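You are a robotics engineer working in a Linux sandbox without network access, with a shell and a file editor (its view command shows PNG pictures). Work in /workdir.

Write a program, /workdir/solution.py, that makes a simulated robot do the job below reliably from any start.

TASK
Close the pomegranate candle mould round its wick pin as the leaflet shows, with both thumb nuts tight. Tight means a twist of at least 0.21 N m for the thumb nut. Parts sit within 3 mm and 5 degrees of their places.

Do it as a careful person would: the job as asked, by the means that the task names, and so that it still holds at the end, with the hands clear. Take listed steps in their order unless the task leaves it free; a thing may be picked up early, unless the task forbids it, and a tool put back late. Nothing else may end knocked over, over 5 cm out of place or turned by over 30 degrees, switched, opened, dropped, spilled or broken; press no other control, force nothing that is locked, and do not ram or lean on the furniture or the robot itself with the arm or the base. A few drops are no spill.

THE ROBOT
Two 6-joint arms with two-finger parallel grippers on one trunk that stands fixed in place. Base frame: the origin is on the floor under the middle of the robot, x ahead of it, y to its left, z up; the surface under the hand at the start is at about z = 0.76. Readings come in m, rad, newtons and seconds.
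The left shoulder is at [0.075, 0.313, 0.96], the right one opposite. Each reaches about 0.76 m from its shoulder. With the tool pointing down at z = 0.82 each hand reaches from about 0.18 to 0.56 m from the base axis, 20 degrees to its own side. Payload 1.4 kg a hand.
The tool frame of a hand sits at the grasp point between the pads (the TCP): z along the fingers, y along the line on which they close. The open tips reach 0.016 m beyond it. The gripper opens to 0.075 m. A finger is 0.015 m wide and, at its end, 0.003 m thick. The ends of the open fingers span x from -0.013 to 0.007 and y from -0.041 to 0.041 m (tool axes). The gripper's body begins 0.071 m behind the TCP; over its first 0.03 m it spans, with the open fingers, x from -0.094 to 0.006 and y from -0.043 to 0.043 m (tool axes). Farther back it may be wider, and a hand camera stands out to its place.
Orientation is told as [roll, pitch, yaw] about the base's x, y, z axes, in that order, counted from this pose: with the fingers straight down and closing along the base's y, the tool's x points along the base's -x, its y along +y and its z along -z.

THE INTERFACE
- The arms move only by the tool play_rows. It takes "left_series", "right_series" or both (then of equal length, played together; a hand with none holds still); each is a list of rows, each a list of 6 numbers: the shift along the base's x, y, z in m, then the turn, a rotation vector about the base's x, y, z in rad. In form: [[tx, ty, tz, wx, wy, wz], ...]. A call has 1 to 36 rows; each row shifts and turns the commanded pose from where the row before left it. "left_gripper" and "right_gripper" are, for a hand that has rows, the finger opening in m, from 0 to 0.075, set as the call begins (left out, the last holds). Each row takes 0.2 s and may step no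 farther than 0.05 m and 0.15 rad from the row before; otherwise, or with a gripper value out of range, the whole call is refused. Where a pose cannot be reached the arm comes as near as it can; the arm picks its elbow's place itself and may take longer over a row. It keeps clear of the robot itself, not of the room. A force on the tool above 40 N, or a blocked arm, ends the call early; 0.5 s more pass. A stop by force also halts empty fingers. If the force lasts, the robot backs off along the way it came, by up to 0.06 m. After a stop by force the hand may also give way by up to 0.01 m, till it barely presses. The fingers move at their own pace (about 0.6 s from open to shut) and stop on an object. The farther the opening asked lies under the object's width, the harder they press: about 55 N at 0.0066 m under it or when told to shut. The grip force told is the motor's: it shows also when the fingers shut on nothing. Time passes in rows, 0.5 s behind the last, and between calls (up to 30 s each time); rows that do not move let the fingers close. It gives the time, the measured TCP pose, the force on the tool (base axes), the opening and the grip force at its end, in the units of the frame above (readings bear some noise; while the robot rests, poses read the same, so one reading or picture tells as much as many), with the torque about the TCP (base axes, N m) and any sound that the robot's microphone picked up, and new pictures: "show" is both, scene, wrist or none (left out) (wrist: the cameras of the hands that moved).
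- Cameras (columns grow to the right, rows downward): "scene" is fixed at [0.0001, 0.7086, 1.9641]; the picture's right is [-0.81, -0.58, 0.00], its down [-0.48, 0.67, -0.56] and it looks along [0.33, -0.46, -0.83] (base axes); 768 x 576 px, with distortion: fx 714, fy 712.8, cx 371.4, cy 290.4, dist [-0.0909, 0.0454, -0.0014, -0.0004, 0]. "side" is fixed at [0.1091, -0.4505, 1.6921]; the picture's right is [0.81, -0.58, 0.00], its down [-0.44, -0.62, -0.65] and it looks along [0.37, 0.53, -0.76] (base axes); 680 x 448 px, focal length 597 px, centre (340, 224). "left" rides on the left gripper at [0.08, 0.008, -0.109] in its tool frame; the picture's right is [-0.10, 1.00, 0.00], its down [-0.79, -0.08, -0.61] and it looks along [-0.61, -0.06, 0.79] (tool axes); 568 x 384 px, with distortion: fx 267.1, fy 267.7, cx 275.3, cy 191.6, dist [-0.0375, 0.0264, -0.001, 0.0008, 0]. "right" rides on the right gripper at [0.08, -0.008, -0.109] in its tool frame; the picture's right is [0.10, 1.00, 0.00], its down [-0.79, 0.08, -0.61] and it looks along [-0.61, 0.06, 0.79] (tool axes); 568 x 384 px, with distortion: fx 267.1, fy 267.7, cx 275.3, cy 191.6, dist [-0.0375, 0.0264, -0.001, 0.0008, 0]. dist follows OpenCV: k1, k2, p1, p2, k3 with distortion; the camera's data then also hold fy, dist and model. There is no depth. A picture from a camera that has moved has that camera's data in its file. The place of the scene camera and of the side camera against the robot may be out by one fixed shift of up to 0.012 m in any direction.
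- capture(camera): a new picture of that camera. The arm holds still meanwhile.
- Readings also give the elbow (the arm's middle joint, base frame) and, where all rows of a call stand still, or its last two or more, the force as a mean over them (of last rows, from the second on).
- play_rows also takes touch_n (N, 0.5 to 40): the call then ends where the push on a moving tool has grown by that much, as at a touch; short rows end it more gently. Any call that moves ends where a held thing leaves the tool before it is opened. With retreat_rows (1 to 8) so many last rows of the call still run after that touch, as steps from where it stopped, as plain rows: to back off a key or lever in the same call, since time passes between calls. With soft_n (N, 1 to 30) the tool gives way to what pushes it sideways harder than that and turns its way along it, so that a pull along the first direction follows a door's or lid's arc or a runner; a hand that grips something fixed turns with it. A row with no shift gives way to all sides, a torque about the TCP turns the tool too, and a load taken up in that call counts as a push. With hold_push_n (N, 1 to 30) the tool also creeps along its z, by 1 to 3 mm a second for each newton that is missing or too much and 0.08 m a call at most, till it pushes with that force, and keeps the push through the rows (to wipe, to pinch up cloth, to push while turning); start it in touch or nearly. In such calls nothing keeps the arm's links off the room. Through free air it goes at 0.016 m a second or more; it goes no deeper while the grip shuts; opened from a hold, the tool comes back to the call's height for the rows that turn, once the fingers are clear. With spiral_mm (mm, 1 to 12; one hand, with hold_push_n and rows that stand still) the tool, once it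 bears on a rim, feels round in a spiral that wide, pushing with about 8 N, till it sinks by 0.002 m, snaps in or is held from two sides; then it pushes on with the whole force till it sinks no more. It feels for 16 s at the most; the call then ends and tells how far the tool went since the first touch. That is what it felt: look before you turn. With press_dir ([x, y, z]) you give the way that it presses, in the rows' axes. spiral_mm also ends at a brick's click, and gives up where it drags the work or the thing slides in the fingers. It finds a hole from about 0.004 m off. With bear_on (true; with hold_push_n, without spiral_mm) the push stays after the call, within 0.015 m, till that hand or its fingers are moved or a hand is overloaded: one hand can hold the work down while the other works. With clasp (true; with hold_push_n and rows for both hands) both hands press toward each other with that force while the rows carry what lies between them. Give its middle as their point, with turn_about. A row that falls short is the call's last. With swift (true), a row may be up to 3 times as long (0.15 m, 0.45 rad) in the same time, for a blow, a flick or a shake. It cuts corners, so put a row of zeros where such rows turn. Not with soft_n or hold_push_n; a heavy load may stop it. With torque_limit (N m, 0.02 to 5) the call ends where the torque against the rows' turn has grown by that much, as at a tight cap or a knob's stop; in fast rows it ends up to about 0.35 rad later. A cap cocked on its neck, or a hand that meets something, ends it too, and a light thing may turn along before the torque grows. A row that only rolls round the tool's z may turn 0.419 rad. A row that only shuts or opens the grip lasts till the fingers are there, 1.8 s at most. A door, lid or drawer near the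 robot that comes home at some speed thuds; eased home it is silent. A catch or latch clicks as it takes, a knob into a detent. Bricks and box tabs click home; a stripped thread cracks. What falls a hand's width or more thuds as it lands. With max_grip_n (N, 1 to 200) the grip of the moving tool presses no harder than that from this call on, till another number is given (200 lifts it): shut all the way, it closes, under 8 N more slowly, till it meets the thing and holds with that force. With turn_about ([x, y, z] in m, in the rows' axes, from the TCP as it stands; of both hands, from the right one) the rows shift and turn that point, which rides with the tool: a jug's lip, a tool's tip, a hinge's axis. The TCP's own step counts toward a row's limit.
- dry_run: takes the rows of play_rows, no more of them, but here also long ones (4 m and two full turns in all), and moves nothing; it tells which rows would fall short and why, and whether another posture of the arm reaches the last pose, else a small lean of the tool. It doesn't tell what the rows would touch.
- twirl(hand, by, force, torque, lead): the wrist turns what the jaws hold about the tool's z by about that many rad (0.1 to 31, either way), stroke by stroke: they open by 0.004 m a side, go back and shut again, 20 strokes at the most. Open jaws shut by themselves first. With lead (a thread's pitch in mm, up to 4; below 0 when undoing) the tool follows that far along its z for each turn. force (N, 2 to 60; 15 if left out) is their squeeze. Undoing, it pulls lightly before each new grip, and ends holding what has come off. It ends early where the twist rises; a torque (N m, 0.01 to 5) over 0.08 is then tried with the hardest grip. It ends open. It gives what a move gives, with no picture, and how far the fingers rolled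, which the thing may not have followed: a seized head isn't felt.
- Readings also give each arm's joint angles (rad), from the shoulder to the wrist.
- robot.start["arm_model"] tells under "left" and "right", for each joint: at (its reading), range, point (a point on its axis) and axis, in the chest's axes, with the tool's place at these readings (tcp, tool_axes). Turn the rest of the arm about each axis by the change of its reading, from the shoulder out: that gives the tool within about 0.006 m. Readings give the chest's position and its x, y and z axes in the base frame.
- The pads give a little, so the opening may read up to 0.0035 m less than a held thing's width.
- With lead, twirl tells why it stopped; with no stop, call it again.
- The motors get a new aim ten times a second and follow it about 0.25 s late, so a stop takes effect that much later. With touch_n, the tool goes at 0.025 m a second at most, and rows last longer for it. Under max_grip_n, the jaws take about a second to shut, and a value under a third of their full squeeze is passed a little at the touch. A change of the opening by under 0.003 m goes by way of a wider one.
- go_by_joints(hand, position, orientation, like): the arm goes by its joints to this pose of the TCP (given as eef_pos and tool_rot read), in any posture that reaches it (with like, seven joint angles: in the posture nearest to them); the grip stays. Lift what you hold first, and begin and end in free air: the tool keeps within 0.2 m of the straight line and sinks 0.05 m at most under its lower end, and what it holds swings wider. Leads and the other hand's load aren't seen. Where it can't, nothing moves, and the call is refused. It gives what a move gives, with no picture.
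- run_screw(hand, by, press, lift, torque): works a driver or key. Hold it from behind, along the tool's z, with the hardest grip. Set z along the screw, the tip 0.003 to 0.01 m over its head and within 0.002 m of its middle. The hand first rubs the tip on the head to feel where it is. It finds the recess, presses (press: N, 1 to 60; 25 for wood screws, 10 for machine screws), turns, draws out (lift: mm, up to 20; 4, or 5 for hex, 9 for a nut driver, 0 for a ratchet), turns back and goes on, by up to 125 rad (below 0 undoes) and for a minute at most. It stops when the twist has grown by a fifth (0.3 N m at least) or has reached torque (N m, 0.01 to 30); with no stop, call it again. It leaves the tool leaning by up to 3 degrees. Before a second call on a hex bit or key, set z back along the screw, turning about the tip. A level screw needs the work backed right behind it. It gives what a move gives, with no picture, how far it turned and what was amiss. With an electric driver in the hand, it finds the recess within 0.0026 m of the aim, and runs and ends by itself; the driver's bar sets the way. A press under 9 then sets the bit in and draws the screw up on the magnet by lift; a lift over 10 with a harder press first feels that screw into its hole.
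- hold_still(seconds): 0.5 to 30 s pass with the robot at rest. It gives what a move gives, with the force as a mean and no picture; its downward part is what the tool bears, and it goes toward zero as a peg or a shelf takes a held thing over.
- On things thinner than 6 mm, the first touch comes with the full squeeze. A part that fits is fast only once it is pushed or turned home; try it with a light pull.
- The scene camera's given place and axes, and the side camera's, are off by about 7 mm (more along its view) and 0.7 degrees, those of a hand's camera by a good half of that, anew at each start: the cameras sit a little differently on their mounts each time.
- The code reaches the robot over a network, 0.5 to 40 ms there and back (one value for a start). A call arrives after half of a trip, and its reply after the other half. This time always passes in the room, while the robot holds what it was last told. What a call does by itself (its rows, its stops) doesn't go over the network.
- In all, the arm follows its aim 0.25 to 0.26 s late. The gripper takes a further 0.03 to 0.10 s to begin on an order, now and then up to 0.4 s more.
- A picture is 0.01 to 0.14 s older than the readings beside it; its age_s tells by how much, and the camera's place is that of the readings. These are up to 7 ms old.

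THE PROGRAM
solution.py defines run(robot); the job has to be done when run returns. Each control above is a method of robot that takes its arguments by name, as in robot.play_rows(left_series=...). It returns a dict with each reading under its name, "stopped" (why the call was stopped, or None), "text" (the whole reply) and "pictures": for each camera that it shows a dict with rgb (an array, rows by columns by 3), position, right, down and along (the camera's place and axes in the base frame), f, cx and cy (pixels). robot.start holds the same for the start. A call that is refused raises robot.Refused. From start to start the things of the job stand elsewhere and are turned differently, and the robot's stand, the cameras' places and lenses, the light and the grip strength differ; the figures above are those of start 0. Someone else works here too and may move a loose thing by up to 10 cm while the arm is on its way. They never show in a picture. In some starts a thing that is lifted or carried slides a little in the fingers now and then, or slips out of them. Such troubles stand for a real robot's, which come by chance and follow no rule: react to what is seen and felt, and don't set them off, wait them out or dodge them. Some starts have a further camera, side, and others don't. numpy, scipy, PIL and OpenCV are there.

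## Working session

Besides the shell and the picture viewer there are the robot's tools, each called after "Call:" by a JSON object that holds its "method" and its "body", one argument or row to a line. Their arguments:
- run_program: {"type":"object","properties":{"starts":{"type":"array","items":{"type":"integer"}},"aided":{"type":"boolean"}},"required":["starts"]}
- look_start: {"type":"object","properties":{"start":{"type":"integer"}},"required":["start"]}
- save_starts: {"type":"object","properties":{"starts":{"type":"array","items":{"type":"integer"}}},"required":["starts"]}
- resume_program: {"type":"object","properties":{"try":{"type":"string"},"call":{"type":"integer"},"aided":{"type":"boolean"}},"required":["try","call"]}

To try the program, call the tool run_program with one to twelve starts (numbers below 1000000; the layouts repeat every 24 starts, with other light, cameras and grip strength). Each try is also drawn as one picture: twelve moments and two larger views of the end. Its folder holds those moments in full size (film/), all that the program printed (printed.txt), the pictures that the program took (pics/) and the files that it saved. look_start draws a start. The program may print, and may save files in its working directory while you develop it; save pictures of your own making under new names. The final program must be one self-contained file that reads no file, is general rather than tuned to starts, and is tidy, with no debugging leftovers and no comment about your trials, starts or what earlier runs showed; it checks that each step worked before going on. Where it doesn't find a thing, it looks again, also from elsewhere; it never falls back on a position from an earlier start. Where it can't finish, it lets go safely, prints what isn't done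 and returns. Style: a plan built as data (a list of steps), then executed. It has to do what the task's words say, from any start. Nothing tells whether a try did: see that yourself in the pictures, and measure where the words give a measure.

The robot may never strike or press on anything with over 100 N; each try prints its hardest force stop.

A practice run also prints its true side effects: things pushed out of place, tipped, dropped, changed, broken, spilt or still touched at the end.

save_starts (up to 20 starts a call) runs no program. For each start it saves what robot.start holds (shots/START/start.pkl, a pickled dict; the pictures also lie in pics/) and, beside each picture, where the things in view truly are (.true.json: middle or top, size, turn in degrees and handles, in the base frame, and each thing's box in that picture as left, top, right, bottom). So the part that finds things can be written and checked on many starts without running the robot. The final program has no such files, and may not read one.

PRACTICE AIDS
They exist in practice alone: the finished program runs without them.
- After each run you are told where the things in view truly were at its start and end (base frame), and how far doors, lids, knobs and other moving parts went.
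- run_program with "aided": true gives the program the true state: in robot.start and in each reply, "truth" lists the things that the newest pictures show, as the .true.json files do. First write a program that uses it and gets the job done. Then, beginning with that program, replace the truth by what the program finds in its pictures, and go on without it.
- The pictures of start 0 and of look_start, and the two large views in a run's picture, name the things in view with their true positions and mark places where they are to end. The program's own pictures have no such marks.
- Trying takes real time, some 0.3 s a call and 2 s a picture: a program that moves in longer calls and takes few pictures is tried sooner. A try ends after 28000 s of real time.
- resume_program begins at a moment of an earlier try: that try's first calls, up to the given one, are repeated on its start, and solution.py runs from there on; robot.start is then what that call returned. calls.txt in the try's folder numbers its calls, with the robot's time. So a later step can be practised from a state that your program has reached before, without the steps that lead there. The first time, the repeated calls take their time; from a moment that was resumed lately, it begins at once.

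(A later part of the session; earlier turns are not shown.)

View /workdir/v/a.png

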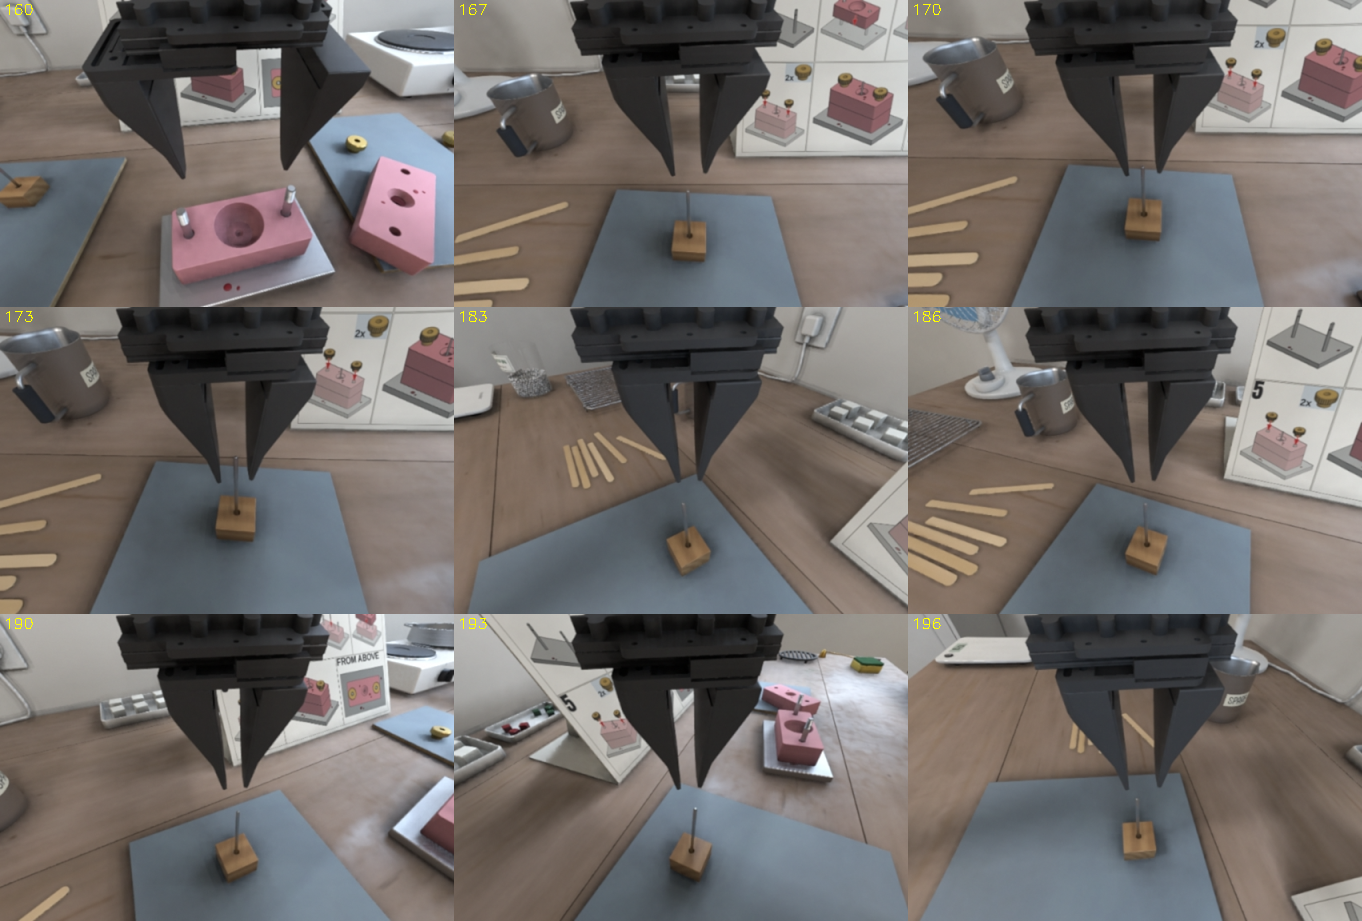

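```bash
cd /workdir && for f in runs/03[3-8]*/log.txt; do grep "grip w" $f | awk -v f=$f '{w=substr($3,2)+0; if (w<6) printf "%s ", w}'; done; echo; for f in runs/03[3-8]*/log.txt; do grep " held " $f | grep -o "w[0-9.]* " | awk '{w=substr($1,2)+0; if (w<6) print w}'; done | sort -n | uniq -c | tr '\n' ' '; echo; grep -B16 -A3 "missed the wick" runs/033_start12/log.txt | cut -c1-160; grep -h "grip" runs/037_start273/calls.txt | head -3; cat runs/037_start273/pics/173_left.json | head -c 900
```

```text
1.6 1.9 1.7 1.6 0 1.5 0.1 0.1 1.6 1.7 1.8 1.5 1.7 1.4 1.8 1.6 1.8 1.8 1.6 1.8 2 1.6 1.5 1.4 1.9 1.6 2.2 1.9 1.6 1.3 1.5 1.7 1.8 1.8 1.8 1.9 1.8 2 2.1 1.7 1.6 1.7 1.8 1.9 1.8 2.1 1.3 1.9 1.8 1.5 
     24 0      10 1.3       4 1.4      14 1.5      51 1.6      21 1.7      39 1.8      19 1.9       6 2       8 2.1       3 2.2 
[315]  look l [379.5  -2.1 894.7]
[318]  look l [367.3 -10.5 894.4]
[318]     wick pin m0.72 s1.00 [-14.5   7.5   0.6  -0.9  -1.7  -0. ] sur2.0 err[18.7 -7.5 33. ] tilt 90.8/90
[318]  lies True [377.4 -13.6 809.6] err[18.7 -7.5 33. ] tilt 90.8/90
[318]  grasp wick pin right lean125 [-16.3   0.    3.6] (0, 0.02) 1.0s
[322]  look r [373.3 -45.  875.8]
[322]     wick pin m0.74 s0.86 [38.7 -8.3 -6.1  0.1  0.6  0.1] sur3.4 err[23.6 -9.1 30.9] tilt 90.0/90
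[323]   line z848.5 T lag[ 0.2  0.3  0.2 -0.  -0.   0. ] F[-1.1 -0.4  0. ] Tz0.00 w20.1 e113
[325]  look r [379.7 -44.8 848.5]
[325]     wick pin m0.64 s1.00 [18.4  0.1  5.2  0.6 -6.3 -0.2] sur3.4 err[ 23.6 -13.1  26.4] tilt 88.1/90
[326]   line z821.0 T lag[ 0.4  0.4 -1.3  0.   0.   0.1] F[-0.7 -0.9  0.7] Tz-0.07 w20.1 e118
[328]  look r [379.8 -49.4 821. ]
[328]     wick pin m0.65 s1.00 [16.2  1.   7.4  1.  -6.8 -0.5] sur4.7 err[ 23.6 -14.6  20.7] tilt 85.4/90
[329]   line z803.2 T lag[ 0.5  0.4  1.3  0.1 -0.4  0.1] F[-0.7 -0.2  1.7] Tz-0.04 w20.1 e122
[331]   line z793.8 T lag[-3.5  4.2  3.9  1.2  1.2  0.4] F[-4.7 -1.5 12. ] Tz-0.19 w19.7 e122
[332]   grip w0.0
[332] ## To stand the wick pin in the lower half: the fingers missed the wick pin.
[337]  look r [432.7 -25.1 891.6]
[337]     clamp pla m0.68 s0.68 [-0.5 -0.2  0.2 -0.2  0.4  0.4] sur1.6 err[-0.8 -6.  -0.5] tilt 0.1/0
[337]     lower mou m0.84 s0.90 [ 0.1 -0.1  0.8  0.   0.1  0.1] sur1.3 err[-1.2 -6.7  0.2] tilt 0.3/0
--
[425]  look l [382.    7.1 894.8]
[428]  look l [369.   -0.8 893.9]
[428]     wick pin m0.72 s1.00 [-6.   4.2 10.4 -0.  -0.3  0. ] sur4.3 err[-141.8  -20.7   22.3] tilt 89.8/101
[428]  lies True [381.1  -5.1 809.8] err[-141.8  -20.7   22.3] tilt 89.8/101
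[428]  grasp wick pin left lean60 [-16.5   0.   79.5] (0, 0.02) 0.9s
[431]  look l [388.9  26.5 874.8]
[431]     wick pin m0.73 s1.00 [15.2 -7.4  9.7  0.5  3.1  0.1] sur5.7 err[-135.1  -14.6   12.6] tilt 90.8/101
[432]   line z836.4 T lag[ 0.7 -0.9 -1.2 -0.1  0.5  0.5] F[-3.4  0.7  1.5] Tz0.03 w20.0 e101
[434]  look l [397.3  31.  836.6]
[434]     wick pin m0.71 s1.00 [ 9.8 -1.5  1.3 -0.1  1.5  0. ] sur3.4 err[-134.4  -14.4    7.2] tilt 90.4/101
[435]   line z813.9 T lag[-0.6 -0.5  1.5 -0.6 -0.1  0.1] F[ 0.2 -0.7  0.2] Tz0.01 w20.0 e102
[437]  look l [396.4  31.4 813.8]
[437]     wick pin m0.70 s1.00 [10.  -0.3 -1.   0.3  3.3 -0. ] sur1.8 err[-134.5  -14.9    2.7] tilt 90.6/101
[438]   line z795.6 T lag[-0.2  0.2  0.8 -0.2 -0.1 -0.1] F[-0.3 -0.9  0.3] Tz0.00 w20.0 e102
[440]   line z790.4 T lag[-1.  -1.3  7.6 -1.3  0.5 -0.2] F[-1.6  6.  11.2] Tz0.11 w19.8 e103
[441]   grip w0.1
[441] ## To stand the wick pin in the lower half: the fingers missed the wick pin.
[446]  look l [427.2 -34.3 892.9]
[446]     clamp pla m0.68 s0.75 [-0.  -1.1 -0.6 -1.2 -0.3  0.2] sur2.6 err[-1.6 -4.  -0.4] tilt 0.1/0
[446]     lower mou m0.81 s0.96 [ 0.1  0.6  0.   0.2  0.1 -0.4] sur2.3 err[-2.1 -4.8  0.4] tilt 0.4/0
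--
[477]     wick pin m0.79 s1.00 [ -3.7   4.1 -10.7  -0.3  -0.5   0. ] sur10.3 err[-112.4 -129.2   39.5] tilt 88.6/101
[480]  look r [ 414.4 -122.3  892. ]
[480]     wick pin m0.81 s0.89 [-1.1 -8.7  6.7  0.7  1.7  0.4] sur9.4 err[-113.7 -125.4   37.2] tilt 91.6/101
[480]  lies True [ 418.2 -124.5  809.9] err[-113.7 -125.4   37.2] tilt 91.6/101
[480]  grasp wick pin left lean45 [-15.6   0.   85.6] (0, 0.02) 1.0s
[484]  look l [ 367.2 -105.7  886.1]
[484]     wick pin m0.63 s0.88 [23.5 -9.8 -5.3 -1.1  5.8 -0.1] sur4.8 err[-113.7 -116.6   20.4] tilt 90.9/101
[485]   line z844.3 T lag[ 2.   0.3 -0.   0.3 -0.3 -0.1] F[ 0.  -0.3  0.4] Tz0.00 w19.6 e93
[487]  look l [369.8 -97.7 844.3]
[487]     wick pin m0.76 s1.00 [ 15.2   1.3 -11.1  -0.8   4.3  -0. ] sur3.2 err[-114.3 -117.5    8.6] tilt 92.7/101
[488]   line z810.3 T lag[-1.2 -0.9 -0.8 -0.1  0.2  0. ] F[-0.6  1.1  0.7] Tz0.02 w19.6 e97
[490]  look l [365.6 -99.8 810.3]
[490]     wick pin m0.72 s1.00 [  5.8   3.4 -11.6  -0.1   0.2  -0. ] sur4.4 err[-113.4 -118.9    7.3] tilt 92.9/101
[491]   line z796.5 T lag[-0.1  0.1 -0.2 -0.5  0.1  0.1] F[-0.5  2.3  1.4] Tz-0.04 w19.6 e97
[493]   line z790.8 T lag[ 4.6 -4.1  6.1 -1.1 -1.5  0.3] F[-0.5  1.   4.8] Tz0.01 w19.6 e97
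[494]   grip w0.1
[494] ## To stand the wick pin in the lower half: the fingers missed the wick pin.
[499]  look l [426.9 -34.8 892.3]
[499]     clamp pla m0.66 s0.76 [ 0.4 -0.8 -0.6 -1.1 -0.3  0.2] sur2.4 err[-3.9 -5.7 -0.2] tilt 0.1/0
[499]     lower mou m0.81 s0.96 [ 0.1  0.5 -0.   0.2  0.2 -0.3] sur2.0 err[-4.3 -6.5  0.5] tilt 0.4/0
{"position": [0.4633, 0.3054, 0.9487], "right": [-0.043, 0.9991, 0.002], "down": [0.7184, 0.0295, 0.6949], "along": [0.6943, 0.0313, -0.7191], "f": 267.1, "cx": 275.3, "cy": 191.6, "fy": 267.7, "dist": [-0.0375, 0.0264, -0.001, 0.0008, 0], "model": "radial", "age_s": 0.024}
```

```bash
cd /workdir && sh build.sh && cp lib.py solution.py && awk 'length>130{print FILENAME": "FNR}' solution.py; python3 -m pyflakes solution.py 2>&1 | head; rm -rf src_v9; cp -r src src_v9; md5sum solution.py; cat src/00_head.py
```

```text
python3.13: No module named pyflakes
69cfa41fe32c04cafe13f2660f6d012b  solution.py
"""Close the pomegranate candle mould round its wick pin and tighten both thumb nuts.

The hands' cameras find each part by laying a model of its edges on their pictures. The same
pictures correct what the soft joints report. Every grasp is chosen so that the part can be set
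down as it has to be, if need be by way of a rest on the table.
"""
from collections import Counter, namedtuple
from dataclasses import dataclass, replace
from itertools import product

import cv2
import numpy as np
from numpy.linalg import inv, norm
from scipy.linalg import block_diag
from scipy.spatial.transform import Rotation

MM, DEG = 1e-3, np.pi / 180
TABLE = 0.76


class Setback(Exception):
    """A step did not work out."""
```

Call:
{"method": "run_program", "body": {
  "starts": [276,277,278,279,280,281,282,283,284,285,286,287]
}}

```text
start 276: the program ran to its end; ended at 1207 s after 629 calls; force stops 0; side effects: none; picture: runs/039_start276/film.png
truly, at the start (base frame, m): mould clamp plate middle [0.436, -0.027, 0.803], turned -101.0 degrees; lower mould half middle [0.447, 0.168, 0.786], turned 164.0 degrees; wick pin middle [0.509, 0.239, 0.816], turned -90.0 degrees; upper mould half middle [0.578, -0.398, 0.784], turned 6.0 degrees; thumb nut middle [0.544, -0.311, 0.778], turned -29.0 degrees; thumb nut middle [0.533, -0.175, 0.769], turned 121.0 degrees; craft stick middle [0.47, 0.435, 0.761], turned -92.0 degrees; craft stick middle [0.483, 0.424, 0.761], turned -92.0 degrees; sponge middle [0.225, -0.68, 0.776]; craft stick middle [0.497, 0.441, 0.761], turned -90.0 degrees; craft stick middle [0.512, 0.419, 0.761], turned -88.0 degrees; craft stick middle [0.537, 0.447, 0.761], turned -81.0 degrees; lower mould board middle [0.448, 0.238, 0.775], turned -90.0 degrees; kitchen scale tare button middle [0.164, 0.725, 0.779], slid to -0.0 (shut 0.0, open 0.002); upper mould board middle [0.514, -0.339, 0.764], turned -79.0 degrees; craft stick middle [0.582, 0.415, 0.761], turned -66.0 degrees
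truly, at the end (base frame, m): mould clamp plate middle [0.437, -0.027, 0.803], turned -101.0 degrees; lower mould half middle [0.437, -0.028, 0.791], turned 79.0 degrees; wick pin middle [0.438, -0.027, 0.818], turned -141.0 degrees; upper mould half middle [0.437, -0.027, 0.823], turned -100.0 degrees; thumb nut middle [0.445, 0.018, 0.847], turned -176.0 degrees; thumb nut middle [0.428, -0.072, 0.847], turned 170.0 degrees; craft stick middle [0.47, 0.435, 0.761], turned -92.0 degrees; craft stick middle [0.483, 0.424, 0.761], turned -92.0 degrees; craft stick middle [0.497, 0.441, 0.761], turned -90.0 degrees; upper mould board middle [0.514, -0.339, 0.764], turned -79.0 degrees; craft stick middle [0.512, 0.419, 0.761], turned -88.0 degrees; lower mould board middle [0.448, 0.238, 0.775], turned -90.0 degrees; sponge middle [0.225, -0.68, 0.776]; craft stick middle [0.537, 0.447, 0.761], turned -81.0 degrees; craft stick middle [0.582, 0.415, 0.761], turned -66.0 degrees; kitchen scale tare button middle [0.164, 0.725, 0.779], slid to -0.0 (shut 0.0, open 0.002)
truly, parts that move: kitchen scale tare button slides from 0 (shut) to 2 (open) mm: -0 at the start, -0 to -0 on the way, -0 at the end; left hot plate heat dial turns from 210 (shut) to 0 (open) degrees: 210 at the start, 210 to 210 on the way, 210 at the end
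The wick pin stands within 2.7 degrees of upright.
The thumb nut holds against 0.49 N m.
The thumb nut holds against 0.50 N m.
The thumb nut holds against 0.42 N m.
The wick pin stands within 1.7 degrees of upright.
The mould is closed and both thumb nuts are tight.

start 277: the program ran to its end; ended at 1252 s after 649 calls; force stops 0; side effects: none; picture: runs/039_start277/film.png
truly, at the start (base frame, m): mould clamp plate middle [0.436, 0.099, 0.803], turned -87.0 degrees; lower mould half middle [0.372, 0.348, 0.785], turned 125.0 degrees; wick pin middle [0.571, 0.306, 0.816], turned -91.0 degrees; upper mould half middle [0.421, -0.184, 0.784], turned 90.0 degrees; thumb nut middle [0.604, -0.258, 0.769], turned -42.0 degrees; thumb nut middle [0.638, -0.175, 0.778], turned 65.0 degrees; sponge middle [0.225, -0.53, 0.776]; candle snuffer middle [0.257, -0.67, 0.775], turned 174.0 degrees; trivet middle [0.45, -0.61, 0.769], turned -85.0 degrees; lower mould board middle [0.511, 0.306, 0.775], turned -91.0 degrees; steel wax pitcher middle [0.613, -0.426, 0.808], turned 60.0 degrees; upper mould board middle [0.514, -0.121, 0.764], turned -85.0 degrees; steel wax pitcher middle [0.599, -0.637, 0.808], turned 30.0 degrees
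truly, at the end (base frame, m): mould clamp plate middle [0.437, 0.099, 0.803], turned -88.0 degrees; lower mould half middle [0.437, 0.099, 0.791], turned 92.0 degrees; wick pin middle [0.438, 0.101, 0.818], turned -111.0 degrees; upper mould half middle [0.438, 0.099, 0.823], turned -88.0 degrees; thumb nut middle [0.435, 0.145, 0.847], turned -169.0 degrees; thumb nut middle [0.439, 0.053, 0.847], turned -34.0 degrees; sponge middle [0.225, -0.53, 0.776]; trivet middle [0.45, -0.61, 0.769], turned -85.0 degrees; craft stick middle [0.47, 0.585, 0.761], turned -92.0 degrees; craft stick middle [0.483, 0.574, 0.761], turned -92.0 degrees; lower mould board middle [0.511, 0.306, 0.775], turned -91.0 degrees; candle snuffer middle [0.257, -0.67, 0.775], turned 174.0 degrees; craft stick middle [0.512, 0.569, 0.761], turned -88.0 degrees; craft stick middle [0.497, 0.591, 0.761], turned -90.0 degrees; steel wax pitcher middle [0.613, -0.426, 0.808], turned 60.0 degrees; craft stick middle [0.537, 0.597, 0.761], turned -81.0 degrees
truly, parts that move: left hot plate heat dial turns from 210 (shut) to 0 (open) degrees: 210 at the start, 210 to 210 on the way, 210 at the end; right hot plate heat dial turns from 210 (shut) to 0 (open) degrees: 210 at the start, 210 to 210 on the way, 210 at the end
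The wick pin stands within 2.6 degrees of upright.
The thumb nut holds against 0.41 N m.
The thumb nut holds against 0.48 N m.
The thumb nut holds against 0.48 N m.
The wick pin stands within 2.2 degrees of upright.
The mould is closed and both thumb nuts are tight.

start 278: the program ran to its end; ended at 1228 s after 656 calls; force stops 0; side effects: none; picture: runs/039_start278/film.png
truly, at the start (base frame, m): mould clamp plate middle [0.459, -0.086, 0.803], turned -82.0 degrees; lower mould half middle [0.384, 0.091, 0.786], turned -97.0 degrees; wick pin middle [0.535, 0.156, 0.816], turned -99.0 degrees; upper mould half middle [0.417, -0.424, 0.784], turned -135.0 degrees; thumb nut middle [0.564, -0.432, 0.778], turned 12.0 degrees; thumb nut middle [0.643, -0.435, 0.778], turned -139.0 degrees; craft stick middle [0.47, 0.385, 0.761], turned -92.0 degrees; craft stick middle [0.483, 0.374, 0.761], turned -92.0 degrees; sponge middle [0.225, -0.73, 0.776]; craft stick middle [0.497, 0.391, 0.761], turned -90.0 degrees; craft stick middle [0.512, 0.369, 0.761], turned -88.0 degrees; craft stick middle [0.537, 0.397, 0.761], turned -81.0 degrees; kitchen scale tare button middle [0.164, 0.675, 0.779], slid to -0.0 (shut 0.0, open 0.002); craft stick middle [0.582, 0.365, 0.761], turned -66.0 degrees; lower mould board middle [0.474, 0.165, 0.775], turned -99.0 degrees; upper mould board middle [0.509, -0.381, 0.764], turned -85.0 degrees
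truly, at the end (base frame, m): mould clamp plate middle [0.459, -0.086, 0.803], turned -82.0 degrees; lower mould half middle [0.46, -0.086, 0.791], turned -82.0 degrees; wick pin middle [0.46, -0.088, 0.818], turned -172.0 degrees; upper mould half middle [0.46, -0.086, 0.823], turned -82.0 degrees; thumb nut middle [0.453, -0.041, 0.847], turned -107.0 degrees; thumb nut middle [0.466, -0.132, 0.847], turned 117.0 degrees; craft stick middle [0.47, 0.385, 0.761], turned -92.0 degrees; craft stick middle [0.483, 0.374, 0.761], turned -92.0 degrees; craft stick middle [0.497, 0.391, 0.761], turned -90.0 degrees; craft stick middle [0.512, 0.369, 0.761], turned -88.0 degrees; upper mould board middle [0.509, -0.381, 0.764], turned -85.0 degrees; craft stick middle [0.537, 0.397, 0.761], turned -81.0 degrees; kitchen scale tare button middle [0.164, 0.675, 0.779], slid to -0.0 (shut 0.0, open 0.002); craft stick middle [0.582, 0.365, 0.761], turned -66.0 degrees; sponge middle [0.225, -0.73, 0.776]; kitchen scale middle [0.25, 0.73, 0.769], turned -90.0 degrees
truly, parts that move: kitchen scale tare button slides from 0 (shut) to 2 (open) mm: -0 at the start, -0 to -0 on the way, -0 at the end; left hot plate heat dial turns from 210 (shut) to 0 (open) degrees: 210 at the start, 210 to 210 on the way, 210 at the end
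The wick pin stands within 2.2 degrees of upright.
The thumb nut holds against 0.46 N m.
The thumb nut holds against 0.40 N m.
The thumb nut holds against 0.43 N m.
The wick pin stands within 2.2 degrees of upright.
The mould is closed and both thumb nuts are tight.

start 279: the program ran to its end; ended at 1269 s after 672 calls; force stops 0; side effects: none; picture: runs/039_start279/film.png
truly, at the start (base frame, m): mould clamp plate middle [0.441, -0.025, 0.803], turned -85.0 degrees; lower mould half middle [0.4, 0.14, 0.786], turned -99.0 degrees; wick pin middle [0.591, 0.186, 0.816], turned -90.0 degrees; upper mould half middle [0.475, -0.335, 0.784], turned 106.0 degrees; thumb nut middle [0.559, -0.366, 0.778], turned 104.0 degrees; thumb nut middle [0.692, -0.329, 0.769], turned -34.0 degrees; sponge middle [0.225, -0.68, 0.776]; lower mould board middle [0.53, 0.186, 0.775], turned -90.0 degrees; candle snuffer middle [0.257, -0.82, 0.775], turned 174.0 degrees; trivet middle [0.45, -0.76, 0.769], turned -85.0 degrees; craft stick middle [0.483, 0.424, 0.761], turned -92.0 degrees; upper mould board middle [0.521, -0.287, 0.764], turned -82.0 degrees; craft stick middle [0.47, 0.435, 0.761], turned -92.0 degrees; craft stick middle [0.512, 0.419, 0.761], turned -88.0 degrees; craft stick middle [0.497, 0.441, 0.761], turned -90.0 degrees; steel wax pitcher middle [0.613, -0.576, 0.808], turned 60.0 degrees
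truly, at the end (base frame, m): mould clamp plate middle [0.442, -0.024, 0.803], turned -86.0 degrees; lower mould half middle [0.442, -0.024, 0.791], turned -86.0 degrees; wick pin middle [0.441, -0.024, 0.818], turned -115.0 degrees; upper mould half middle [0.442, -0.024, 0.823], turned -85.0 degrees; thumb nut middle [0.445, -0.07, 0.847], turned 4.0 degrees; thumb nut middle [0.438, 0.022, 0.847], turned 127.0 degrees; craft stick middle [0.47, 0.435, 0.761], turned -92.0 degrees; craft stick middle [0.483, 0.424, 0.761], turned -92.0 degrees; craft stick middle [0.497, 0.441, 0.761], turned -90.0 degrees; craft stick middle [0.512, 0.419, 0.761], turned -88.0 degrees; craft stick middle [0.537, 0.447, 0.761], turned -81.0 degrees; sponge middle [0.225, -0.68, 0.776]; upper mould board middle [0.521, -0.287, 0.764], turned -82.0 degrees; craft stick middle [0.582, 0.415, 0.761], turned -66.0 degrees; lower mould board middle [0.53, 0.186, 0.775], turned -90.0 degrees; steel wax pitcher middle [0.613, -0.576, 0.808], turned 60.0 degrees
truly, parts that move: kitchen scale tare button slides from 0 (shut) to 2 (open) mm: -0 at the start, -0 to -0 on the way, -0 at the end; left hot plate heat dial turns from 210 (shut) to 0 (open) degrees: 210 at the start, 210 to 210 on the way, 210 at the end
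The wick pin stands within 0.6 degrees of upright.
To start the second thumb nut: the thumb nut slipped out of the fingers.
The thumb nut holds against 0.42 N m.
The thumb nut holds against 0.40 N m.
The thumb nut holds against 0.46 N m.
The wick pin stands within 1.6 degrees of upright.
The mould is closed and both thumb nuts are tight.

start 280: the program ran to its end; ended at 1305 s after 701 calls; force stops 0; side effects: none; picture: runs/039_start280/film.png
truly, at the start (base frame, m): mould clamp plate middle [0.445, 0.031, 0.803], turned -108.0 degrees; lower mould half middle [0.44, 0.33, 0.786], turned 139.0 degrees; wick pin middle [0.558, 0.258, 0.816], turned -90.0 degrees; upper mould half middle [0.385, -0.173, 0.783], turned 158.0 degrees; thumb nut middle [0.615, -0.065, 0.769], turned 23.0 degrees; thumb nut middle [0.557, -0.286, 0.778], turned -76.0 degrees; craft stick middle [0.47, 0.485, 0.761], turned -92.0 degrees; upper mould board middle [0.519, -0.251, 0.764], turned -92.0 degrees; craft stick middle [0.483, 0.474, 0.761], turned -92.0 degrees; craft stick middle [0.497, 0.491, 0.761], turned -90.0 degrees; craft stick middle [0.512, 0.469, 0.761], turned -88.0 degrees; craft stick middle [0.537, 0.497, 0.761], turned -81.0 degrees; kitchen scale middle [0.25, 0.83, 0.769], turned -90.0 degrees; craft stick middle [0.582, 0.465, 0.761], turned -66.0 degrees; lower mould board middle [0.497, 0.258, 0.775], turned -90.0 degrees; wax pellet tub middle [0.445, 0.84, 0.815], turned -70.0 degrees
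truly, at the end (base frame, m): mould clamp plate middle [0.444, 0.031, 0.803], turned -108.0 degrees; lower mould half middle [0.445, 0.031, 0.791], turned -108.0 degrees; wick pin middle [0.446, 0.031, 0.818], turned -130.0 degrees; upper mould half middle [0.444, 0.032, 0.823], turned -108.0 degrees; thumb nut middle [0.458, 0.075, 0.847], turned -79.0 degrees; thumb nut middle [0.43, -0.012, 0.847], turned 169.0 degrees; craft stick middle [0.47, 0.485, 0.761], turned -92.0 degrees; sponge middle [0.225, -0.63, 0.776]; craft stick middle [0.483, 0.474, 0.761], turned -92.0 degrees; craft stick middle [0.497, 0.491, 0.761], turned -90.0 degrees; craft stick middle [0.512, 0.469, 0.761], turned -88.0 degrees; craft stick middle [0.537, 0.497, 0.761], turned -81.0 degrees; lower mould board middle [0.497, 0.258, 0.775], turned -90.0 degrees; upper mould board middle [0.519, -0.251, 0.764], turned -92.0 degrees; craft stick middle [0.582, 0.465, 0.761], turned -66.0 degrees; steel wax pitcher middle [0.613, -0.526, 0.808], turned 60.0 degrees
truly, parts that move: left hot plate heat dial turns from 210 (shut) to 0 (open) degrees: 210 at the start, 210 to 210 on the way, 210 at the end; kitchen scale tare button slides from 0 (shut) to 2 (open) mm: -0 at the start, -0 to -0 on the way, -0 at the end
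The wick pin stands within 2.4 degrees of upright.
To start the second thumb nut: the thumb nut didn't stay on its stud.
The thumb nut holds against 0.43 N m.
The thumb nut holds against 0.42 N m.
The thumb nut holds against 0.50 N m.
The wick pin stands within 1.0 degrees of upright.
The mould is closed and both thumb nuts are tight.

start 281: the program ran to its end; ended at 1250 s after 658 calls; force stops 0; side effects: none; picture: runs/039_start281/film.png
truly, at the start (base frame, m): mould clamp plate middle [0.447, 0.038, 0.803], turned -117.0 degrees; lower mould half middle [0.459, 0.37, 0.786], turned 7.0 degrees; wick pin middle [0.527, 0.327, 0.816], turned -86.0 degrees; upper mould half middle [0.49, -0.281, 0.784], turned -152.0 degrees; thumb nut middle [0.563, -0.183, 0.778], turned 18.0 degrees; thumb nut middle [0.624, -0.094, 0.778], turned 23.0 degrees; sponge middle [0.225, -0.58, 0.776]; lower mould board middle [0.467, 0.322, 0.775], turned -86.0 degrees; trivet middle [0.45, -0.66, 0.769], turned -85.0 degrees; candle snuffer middle [0.258, -0.72, 0.775], turned 174.0 degrees; steel wax pitcher middle [0.613, -0.476, 0.808], turned 60.0 degrees; upper mould board middle [0.522, -0.187, 0.764], turned -84.0 degrees
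truly, at the end (base frame, m): mould clamp plate middle [0.447, 0.038, 0.803], turned -117.0 degrees; lower mould half middle [0.447, 0.038, 0.791], turned -117.0 degrees; wick pin middle [0.447, 0.036, 0.818], turned -132.0 degrees; upper mould half middle [0.448, 0.038, 0.823], turned -117.0 degrees; thumb nut middle [0.427, -0.003, 0.847], turned -99.0 degrees; thumb nut middle [0.468, 0.079, 0.847], turned -86.0 degrees; sponge middle [0.225, -0.58, 0.776]; lower mould board middle [0.467, 0.322, 0.775], turned -86.0 degrees; craft stick middle [0.47, 0.535, 0.761], turned -92.0 degrees; craft stick middle [0.482, 0.524, 0.761], turned -91.0 degrees; craft stick middle [0.497, 0.541, 0.761], turned -90.0 degrees; craft stick middle [0.512, 0.519, 0.761], turned -88.0 degrees; craft stick middle [0.537, 0.547, 0.761], turned -81.0 degrees; trivet middle [0.45, -0.66, 0.769], turned -85.0 degrees; candle snuffer middle [0.258, -0.72, 0.775], turned 174.0 degrees; craft stick middle [0.582, 0.515, 0.761], turned -66.0 degrees
truly, parts that move: left hot plate heat dial turns from 210 (shut) to 0 (open) degrees: 210 at the start, 210 to 210 on the way, 210 at the end
The wick pin stands within 1.9 degrees of upright.
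The thumb nut holds against 0.42 N m.
The thumb nut holds against 0.42 N m.
The thumb nut holds against 0.49 N m.
The wick pin stands within 2.5 degrees of upright.
The mould is closed and both thumb nuts are tight.

start 282: the program ran to its end; ended at 1418 s after 774 calls; force stops 0; side effects: none; picture: runs/039_start282/film.png
truly, at the start (base frame, m): mould clamp plate middle [0.449, 0.112, 0.803], turned -69.0 degrees; lower mould half middle [0.376, 0.402, 0.786], turned -173.0 degrees; wick pin middle [0.529, 0.354, 0.816], turned -86.0 degrees; upper mould half middle [0.406, -0.087, 0.784], turned -105.0 degrees; thumb nut middle [0.633, -0.215, 0.778], turned 129.0 degrees; thumb nut middle [0.649, -0.133, 0.778], turned 19.0 degrees; sponge middle [0.225, -0.53, 0.776]; trivet middle [0.45, -0.61, 0.769], turned -85.0 degrees; candle snuffer middle [0.257, -0.67, 0.775], turned 174.0 degrees; lower mould board middle [0.469, 0.349, 0.775], turned -86.0 degrees; steel wax pitcher middle [0.613, -0.426, 0.808], turned 60.0 degrees; steel wax pitcher middle [0.599, -0.637, 0.808], turned 30.0 degrees; upper mould board middle [0.521, -0.131, 0.764], turned -84.0 degrees
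truly, at the end (base frame, m): mould clamp plate middle [0.449, 0.112, 0.803], turned -69.0 degrees; lower mould half middle [0.45, 0.112, 0.791], turned 111.0 degrees; wick pin middle [0.451, 0.111, 0.818], turned -138.0 degrees; upper mould half middle [0.45, 0.112, 0.823], turned -69.0 degrees; thumb nut middle [0.466, 0.069, 0.847], turned 29.0 degrees; thumb nut middle [0.433, 0.155, 0.847], turned -79.0 degrees; sponge middle [0.225, -0.53, 0.776]; lower mould board middle [0.469, 0.349, 0.775], turned -86.0 degrees; trivet middle [0.45, -0.61, 0.769], turned -85.0 degrees; craft stick middle [0.47, 0.585, 0.761], turned -92.0 degrees; candle snuffer middle [0.257, -0.67, 0.775], turned 174.0 degrees; craft stick middle [0.483, 0.574, 0.761], turned -92.0 degrees; craft stick middle [0.512, 0.569, 0.761], turned -88.0 degrees; craft stick middle [0.497, 0.591, 0.761], turned -90.0 degrees; craft stick middle [0.537, 0.597, 0.761], turned -81.0 degrees; steel wax pitcher middle [0.613, -0.426, 0.808], turned 60.0 degrees
truly, parts that move: left hot plate heat dial turns from 210 (shut) to 0 (open) degrees: 210 at the start, 210 to 210 on the way, 210 at the end; right hot plate heat dial turns from 210 (shut) to 0 (open) degrees: 210 at the start, 210 to 210 on the way, 210 at the end
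The wick pin stands within 2.3 degrees of upright.
The thumb nut holds against 0.45 N m.
The thumb nut holds against 0.43 N m.
The thumb nut holds against 0.44 N m.
The wick pin stands within 2.5 degrees of upright.
The mould is closed and both thumb nuts are tight.

start 283: the program ran to its end; ended at 1373 s after 734 calls; force stops 0; side effects: none; picture: runs/039_start283/film.png
truly, at the start (base frame, m): mould clamp plate middle [0.457, 0.02, 0.803], turned -84.0 degrees; lower mould half middle [0.417, 0.198, 0.786], turned 30.0 degrees; wick pin middle [0.595, 0.258, 0.816], turned -92.0 degrees; upper mould half middle [0.482, -0.179, 0.784], turned -112.0 degrees; thumb nut middle [0.506, -0.275, 0.778], turned 102.0 degrees; thumb nut middle [0.585, -0.274, 0.778], turned -161.0 degrees; sponge middle [0.225, -0.63, 0.776]; lower mould board middle [0.534, 0.259, 0.775], turned -92.0 degrees; candle snuffer middle [0.258, -0.77, 0.775], turned 174.0 degrees; trivet middle [0.45, -0.71, 0.769], turned -85.0 degrees; upper mould board middle [0.507, -0.266, 0.764], turned -91.0 degrees; steel wax pitcher middle [0.613, -0.526, 0.808], turned 60.0 degrees; craft stick middle [0.482, 0.474, 0.761], turned -91.0 degrees
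truly, at the end (base frame, m): mould clamp plate middle [0.457, 0.021, 0.803], turned -83.0 degrees; lower mould half middle [0.457, 0.02, 0.791], turned -84.0 degrees; wick pin middle [0.459, 0.019, 0.818], turned -120.0 degrees; upper mould half middle [0.458, 0.021, 0.823], turned -83.0 degrees; thumb nut middle [0.462, -0.025, 0.847], turned -60.0 degrees; thumb nut middle [0.452, 0.066, 0.847], turned 89.0 degrees; sponge middle [0.225, -0.63, 0.776]; craft stick middle [0.47, 0.485, 0.761], turned -92.0 degrees; craft stick middle [0.482, 0.474, 0.761], turned -91.0 degrees; craft stick middle [0.497, 0.491, 0.761], turned -90.0 degrees; craft stick middle [0.512, 0.469, 0.761], turned -88.0 degrees; upper mould board middle [0.507, -0.266, 0.764], turned -91.0 degrees; craft stick middle [0.537, 0.497, 0.761], turned -81.0 degrees; lower mould board middle [0.534, 0.259, 0.775], turned -92.0 degrees; craft stick middle [0.582, 0.465, 0.761], turned -66.0 degrees; steel wax pitcher middle [0.613, -0.526, 0.808], turned 60.0 degrees
truly, parts that move: kitchen scale tare button slides from 0 (shut) to 2 (open) mm: -0 at the start, -0 to -0 on the way, -0 at the end; left hot plate heat dial turns from 210 (shut) to 0 (open) degrees: 210 at the start, 210 to 210 on the way, 210 at the end
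The wick pin stands within 2.9 degrees of upright.
The thumb nut holds against 0.44 N m.
The thumb nut holds against 0.46 N m.
The thumb nut holds against 0.45 N m.
The wick pin stands within 2.1 degrees of upright.
The mould is closed and both thumb nuts are tight.

start 284: the program ran to its end; ended at 1304 s after 701 calls; force stops 0; side effects: none; picture: runs/039_start284/film.png
truly, at the start (base frame, m): mould clamp plate middle [0.428, -0.078, 0.803], turned -102.0 degrees; lower mould half middle [0.539, 0.086, 0.786], turned 30.0 degrees; wick pin middle [0.568, 0.18, 0.815], turned -84.0 degrees; upper mould half middle [0.417, -0.301, 0.784], turned 78.0 degrees; thumb nut middle [0.627, -0.172, 0.769], turned 71.0 degrees; thumb nut middle [0.607, -0.313, 0.778], turned 100.0 degrees; craft stick middle [0.47, 0.385, 0.761], turned -92.0 degrees; craft stick middle [0.483, 0.374, 0.761], turned -92.0 degrees; sponge middle [0.225, -0.73, 0.776]; craft stick middle [0.497, 0.391, 0.761], turned -90.0 degrees; craft stick middle [0.512, 0.369, 0.761], turned -88.0 degrees; kitchen scale middle [0.25, 0.73, 0.769], turned -90.0 degrees; craft stick middle [0.537, 0.397, 0.761], turned -81.0 degrees; upper mould board middle [0.515, -0.364, 0.764], turned -77.0 degrees; wax pellet tub middle [0.445, 0.74, 0.815], turned -70.0 degrees; craft stick middle [0.582, 0.365, 0.761], turned -66.0 degrees
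truly, at the end (base frame, m): mould clamp plate middle [0.427, -0.078, 0.803], turned -102.0 degrees; lower mould half middle [0.428, -0.078, 0.791], turned 78.0 degrees; wick pin middle [0.43, -0.078, 0.818], turned -118.0 degrees; upper mould half middle [0.427, -0.077, 0.823], turned -102.0 degrees; thumb nut middle [0.418, -0.123, 0.847], turned -79.0 degrees; thumb nut middle [0.437, -0.033, 0.847], turned -27.0 degrees; craft stick middle [0.47, 0.385, 0.761], turned -92.0 degrees; craft stick middle [0.483, 0.374, 0.761], turned -92.0 degrees; upper mould board middle [0.515, -0.364, 0.764], turned -77.0 degrees; craft stick middle [0.497, 0.391, 0.761], turned -90.0 degrees; craft stick middle [0.512, 0.369, 0.761], turned -88.0 degrees; craft stick middle [0.537, 0.397, 0.761], turned -81.0 degrees; kitchen scale middle [0.25, 0.73, 0.769], turned -90.0 degrees; sponge middle [0.225, -0.73, 0.776]; craft stick middle [0.582, 0.365, 0.761], turned -66.0 degrees; wax pellet tub middle [0.445, 0.74, 0.815], turned -70.0 degrees
truly, parts that move: left hot plate heat dial turns from 210 (shut) to 0 (open) degrees: 210 at the start, 210 to 210 on the way, 210 at the end; kitchen scale tare button slides from 0 (shut) to 2 (open) mm: -0 at the start, -0 to -0 on the way, -0 at the end
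The wick pin stands within 1.7 degrees of upright.
The thumb nut holds against 0.47 N m.
The thumb nut holds against 0.40 N m.
The thumb nut holds against 0.41 N m.
The wick pin stands within 2.6 degrees of upright.
The mould is closed and both thumb nuts are tight.

start 285: the program ran to its end; ended at 1312 s after 693 calls; force stops 0; side effects: none; picture: runs/039_start285/film.png
truly, at the start (base frame, m): mould clamp plate middle [0.456, 0.106, 0.803], turned -90.0 degrees; lower mould half middle [0.435, 0.383, 0.786], turned -157.0 degrees; wick pin middle [0.59, 0.326, 0.816], turned -93.0 degrees; upper mould half middle [0.431, -0.276, 0.784], turned 133.0 degrees; thumb nut middle [0.533, -0.233, 0.778], turned 50.0 degrees; thumb nut middle [0.636, 0.016, 0.769], turned -166.0 degrees; sponge middle [0.225, -0.58, 0.776]; trivet middle [0.45, -0.66, 0.769], turned -85.0 degrees; candle snuffer middle [0.257, -0.72, 0.775], turned 174.0 degrees; lower mould board middle [0.529, 0.328, 0.775], turned -93.0 degrees; steel wax pitcher middle [0.613, -0.476, 0.808], turned 60.0 degrees; upper mould board middle [0.521, -0.207, 0.764], turned -84.0 degrees
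truly, at the end (base frame, m): mould clamp plate middle [0.456, 0.106, 0.803], turned -90.0 degrees; lower mould half middle [0.457, 0.106, 0.791], turned 90.0 degrees; wick pin middle [0.455, 0.107, 0.818], turned -90.0 degrees; upper mould half middle [0.457, 0.106, 0.823], turned -90.0 degrees; thumb nut middle [0.456, 0.06, 0.847], turned -99.0 degrees; thumb nut middle [0.456, 0.152, 0.847], turned 179.0 degrees; sponge middle [0.225, -0.58, 0.776]; craft stick middle [0.47, 0.535, 0.761], turned -92.0 degrees; craft stick middle [0.483, 0.524, 0.761], turned -92.0 degrees; craft stick middle [0.497, 0.541, 0.761], turned -90.0 degrees; craft stick middle [0.512, 0.519, 0.761], turned -88.0 degrees; lower mould board middle [0.529, 0.328, 0.775], turned -93.0 degrees; craft stick middle [0.537, 0.547, 0.761], turned -81.0 degrees; trivet middle [0.45, -0.66, 0.769], turned -85.0 degrees; candle snuffer middle [0.257, -0.72, 0.775], turned 174.0 degrees; steel wax pitcher middle [0.613, -0.476, 0.808], turned 60.0 degrees
truly, parts that move: left hot plate heat dial turns from 210 (shut) to 0 (open) degrees: 210 at the start, 210 to 210 on the way, 210 at the end
The wick pin stands within 2.4 degrees of upright.
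The thumb nut holds against 0.40 N m.
The thumb nut holds against 0.45 N m.
The thumb nut holds against 0.45 N m.
The wick pin stands within 2.9 degrees of upright.
The mould is closed and both thumb nuts are tight.

start 286: the program ran to its end; ended at 1280 s after 700 calls; force stops 0; side effects: none; picture: runs/039_start286/film.png
truly, at the start (base frame, m): mould clamp plate middle [0.454, -0.119, 0.803], turned -63.0 degrees; lower mould half middle [0.442, 0.226, 0.786], turned -161.0 degrees; wick pin middle [0.493, 0.161, 0.816], turned -85.0 degrees; upper mould half middle [0.449, -0.4, 0.784], turned -162.0 degrees; thumb nut middle [0.672, -0.212, 0.769], turned -121.0 degrees; thumb nut middle [0.599, -0.346, 0.778], turned -64.0 degrees; craft stick middle [0.47, 0.385, 0.761], turned -92.0 degrees; craft stick middle [0.483, 0.374, 0.761], turned -92.0 degrees; craft stick middle [0.497, 0.391, 0.761], turned -90.0 degrees; craft stick middle [0.512, 0.369, 0.761], turned -88.0 degrees; craft stick middle [0.537, 0.397, 0.761], turned -81.0 degrees; upper mould board middle [0.51, -0.34, 0.764], turned -90.0 degrees; kitchen scale middle [0.25, 0.73, 0.769], turned -90.0 degrees; craft stick middle [0.582, 0.365, 0.761], turned -66.0 degrees; wax pellet tub middle [0.445, 0.74, 0.815], turned -70.0 degrees; lower mould board middle [0.432, 0.155, 0.775], turned -85.0 degrees
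truly, at the end (base frame, m): mould clamp plate middle [0.454, -0.119, 0.803], turned -64.0 degrees; lower mould half middle [0.454, -0.119, 0.791], turned 116.0 degrees; wick pin middle [0.455, -0.118, 0.818], turned -56.0 degrees; upper mould half middle [0.454, -0.119, 0.823], turned -64.0 degrees; thumb nut middle [0.434, -0.078, 0.847], turned 97.0 degrees; thumb nut middle [0.474, -0.16, 0.847], turned -123.0 degrees; craft stick middle [0.47, 0.385, 0.761], turned -92.0 degrees; craft stick middle [0.483, 0.374, 0.761], turned -92.0 degrees; craft stick middle [0.497, 0.391, 0.761], turned -90.0 degrees; upper mould board middle [0.51, -0.34, 0.764], turned -90.0 degrees; craft stick middle [0.512, 0.369, 0.761], turned -88.0 degrees; craft stick middle [0.537, 0.397, 0.761], turned -81.0 degrees; lower mould board middle [0.432, 0.155, 0.775], turned -85.0 degrees; kitchen scale middle [0.25, 0.73, 0.769], turned -90.0 degrees; sponge middle [0.225, -0.73, 0.776]; craft stick middle [0.582, 0.365, 0.761], turned -66.0 degrees
truly, parts that move: left hot plate heat dial turns from 210 (shut) to 0 (open) degrees: 210 at the start, 210 to 210 on the way, 210 at the end; kitchen scale tare button slides from 0 (shut) to 2 (open) mm: -0 at the start, -0 to -0 on the way, -0 at the end
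The wick pin stands within 0.5 degrees of upright.
To start the first thumb nut: the hand met something on its way down.
The thumb nut holds against 0.47 N m.
The thumb nut holds against 0.40 N m.
The thumb nut holds against 0.39 N m.
The wick pin stands within 1.8 degrees of upright.
The mould is closed and both thumb nuts are tight.

start 287: the program ran to its end; ended at 1379 s after 733 calls; force stops 0; side effects: none; picture: runs/039_start287/film.png
truly, at the start (base frame, m): mould clamp plate middle [0.432, 0.135, 0.803], turned -97.0 degrees; lower mould half middle [0.4, 0.322, 0.786], turned 68.0 degrees; wick pin middle [0.556, 0.351, 0.816], turned -94.0 degrees; upper mould half middle [0.488, -0.239, 0.784], turned 11.0 degrees; thumb nut middle [0.599, 0.042, 0.769], turned 44.0 degrees; thumb nut middle [0.63, -0.104, 0.778], turned -18.0 degrees; sponge middle [0.225, -0.53, 0.776]; lower mould board middle [0.495, 0.354, 0.775], turned -94.0 degrees; trivet middle [0.45, -0.61, 0.769], turned -85.0 degrees; candle snuffer middle [0.258, -0.67, 0.775], turned 174.0 degrees; steel wax pitcher middle [0.613, -0.426, 0.808], turned 60.0 degrees; upper mould board middle [0.515, -0.142, 0.764], turned -87.0 degrees; steel wax pitcher middle [0.599, -0.637, 0.808], turned 30.0 degrees; craft stick middle [0.482, 0.574, 0.761], turned -91.0 degrees; craft stick middle [0.47, 0.585, 0.761], turned -92.0 degrees; craft stick middle [0.512, 0.569, 0.761], turned -88.0 degrees
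truly, at the end (base frame, m): mould clamp plate middle [0.432, 0.135, 0.803], turned -98.0 degrees; lower mould half middle [0.432, 0.135, 0.791], turned -98.0 degrees; wick pin middle [0.434, 0.135, 0.818], turned -128.0 degrees; upper mould half middle [0.433, 0.135, 0.823], turned -98.0 degrees; thumb nut middle [0.426, 0.09, 0.847], turned -34.0 degrees; thumb nut middle [0.438, 0.181, 0.847], turned 91.0 degrees; sponge middle [0.225, -0.53, 0.776]; lower mould board middle [0.495, 0.354, 0.775], turned -94.0 degrees; candle snuffer middle [0.258, -0.67, 0.775], turned 174.0 degrees; trivet middle [0.45, -0.61, 0.769], turned -85.0 degrees; craft stick middle [0.47, 0.585, 0.761], turned -92.0 degrees; craft stick middle [0.482, 0.574, 0.761], turned -91.0 degrees; craft stick middle [0.512, 0.569, 0.761], turned -88.0 degrees; craft stick middle [0.497, 0.591, 0.761], turned -90.0 degrees; craft stick middle [0.537, 0.597, 0.761], turned -81.0 degrees; steel wax pitcher middle [0.613, -0.426, 0.808], turned 60.0 degrees
truly, parts that move: left hot plate heat dial turns from 210 (shut) to 0 (open) degrees: 210 at the start, 210 to 210 on the way, 210 at the end; right hot plate heat dial turns from 210 (shut) to 0 (open) degrees: 210 at the start, 210 to 210 on the way, 210 at the end
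The wick pin stands within 1.5 degrees of upright.
The thumb nut holds against 0.45 N m.
The thumb nut holds against 0.44 N m.
The thumb nut holds against 0.44 N m.
The wick pin stands within 2.4 degrees of upright.
The mould is closed and both thumb nuts are tight.
```

```bash
cd /workdir && md5sum solution.py lib.py; for s in 280 286; do echo $s; ls runs/039_start$s/pics/*_[lr]*.png | sed 's/.*\///; s/_left.png/l/; s/_right.png/r/' | sort -n | tr '\n' ' '; echo; done
```

```text
69cfa41fe32c04cafe13f2660f6d012b  solution.py
69cfa41fe32c04cafe13f2660f6d012b  lib.py
280
000l 000r 001l 002r 007l 011l 015l 019l 022l 026l 032r 036r 040r 044r 047r 051r 056l 060l 064l 067l 072r 076r 079r 083r 086r 091l 095l 100r 104r 109l 112l 116l 125l 128l 134l 148l 151l 155l 158l 161l 170l 173l 179l 191l 194l 197l 201l 204l 207l 218l 221l 225l 228l 232r 236r 239r 247r 251r 256r 268r 271r 274r 278r 281r 289r 292r 298r 315r 318r 321r 324r 333r 336r 341r 358r 362r 365r 368r 371r 374r 377r 381r 384r 387r 390r 394r 518r 521r 525l 528l 640l 643l 647r 650r 665r 669r 672r 675r 678r 681r 685l 688l 698l 701l 704l 708l 711l 714l 724l 727l 730l 733l 737r 740r 751r 754r 757r 760r 
286
000l 000r 001l 002r 007l 011l 015l 019l 023l 026l 030l 036r 039r 043r 047r 051r 055r 058r 062r 067l 071l 075l 078l 083r 087r 090r 094r 099l 102l 106l 115l 119l 125l 140r 144r 149l 152l 155l 164l 167l 173l 180l 194r 197r 200r 204r 207r 210r 221r 224r 228r 231r 234r 237r 248r 251r 255r 258r 261r 264r 267r 276r 279r 284r 297r 301r 304r 307r 313r 317r 320r 328r 331r 337r 354r 357r 360r 363r 372r 375r 380r 397r 400r 403r 521r 525r 528r 531r 644r 647r 650r 653r 667r 671r 674r 677r 680r 683r 686r 689r 699r 702r 705r 708r 711r 715r 725r 728r 731r 734r 737r 740r 750r 753r 756r 759r 
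```

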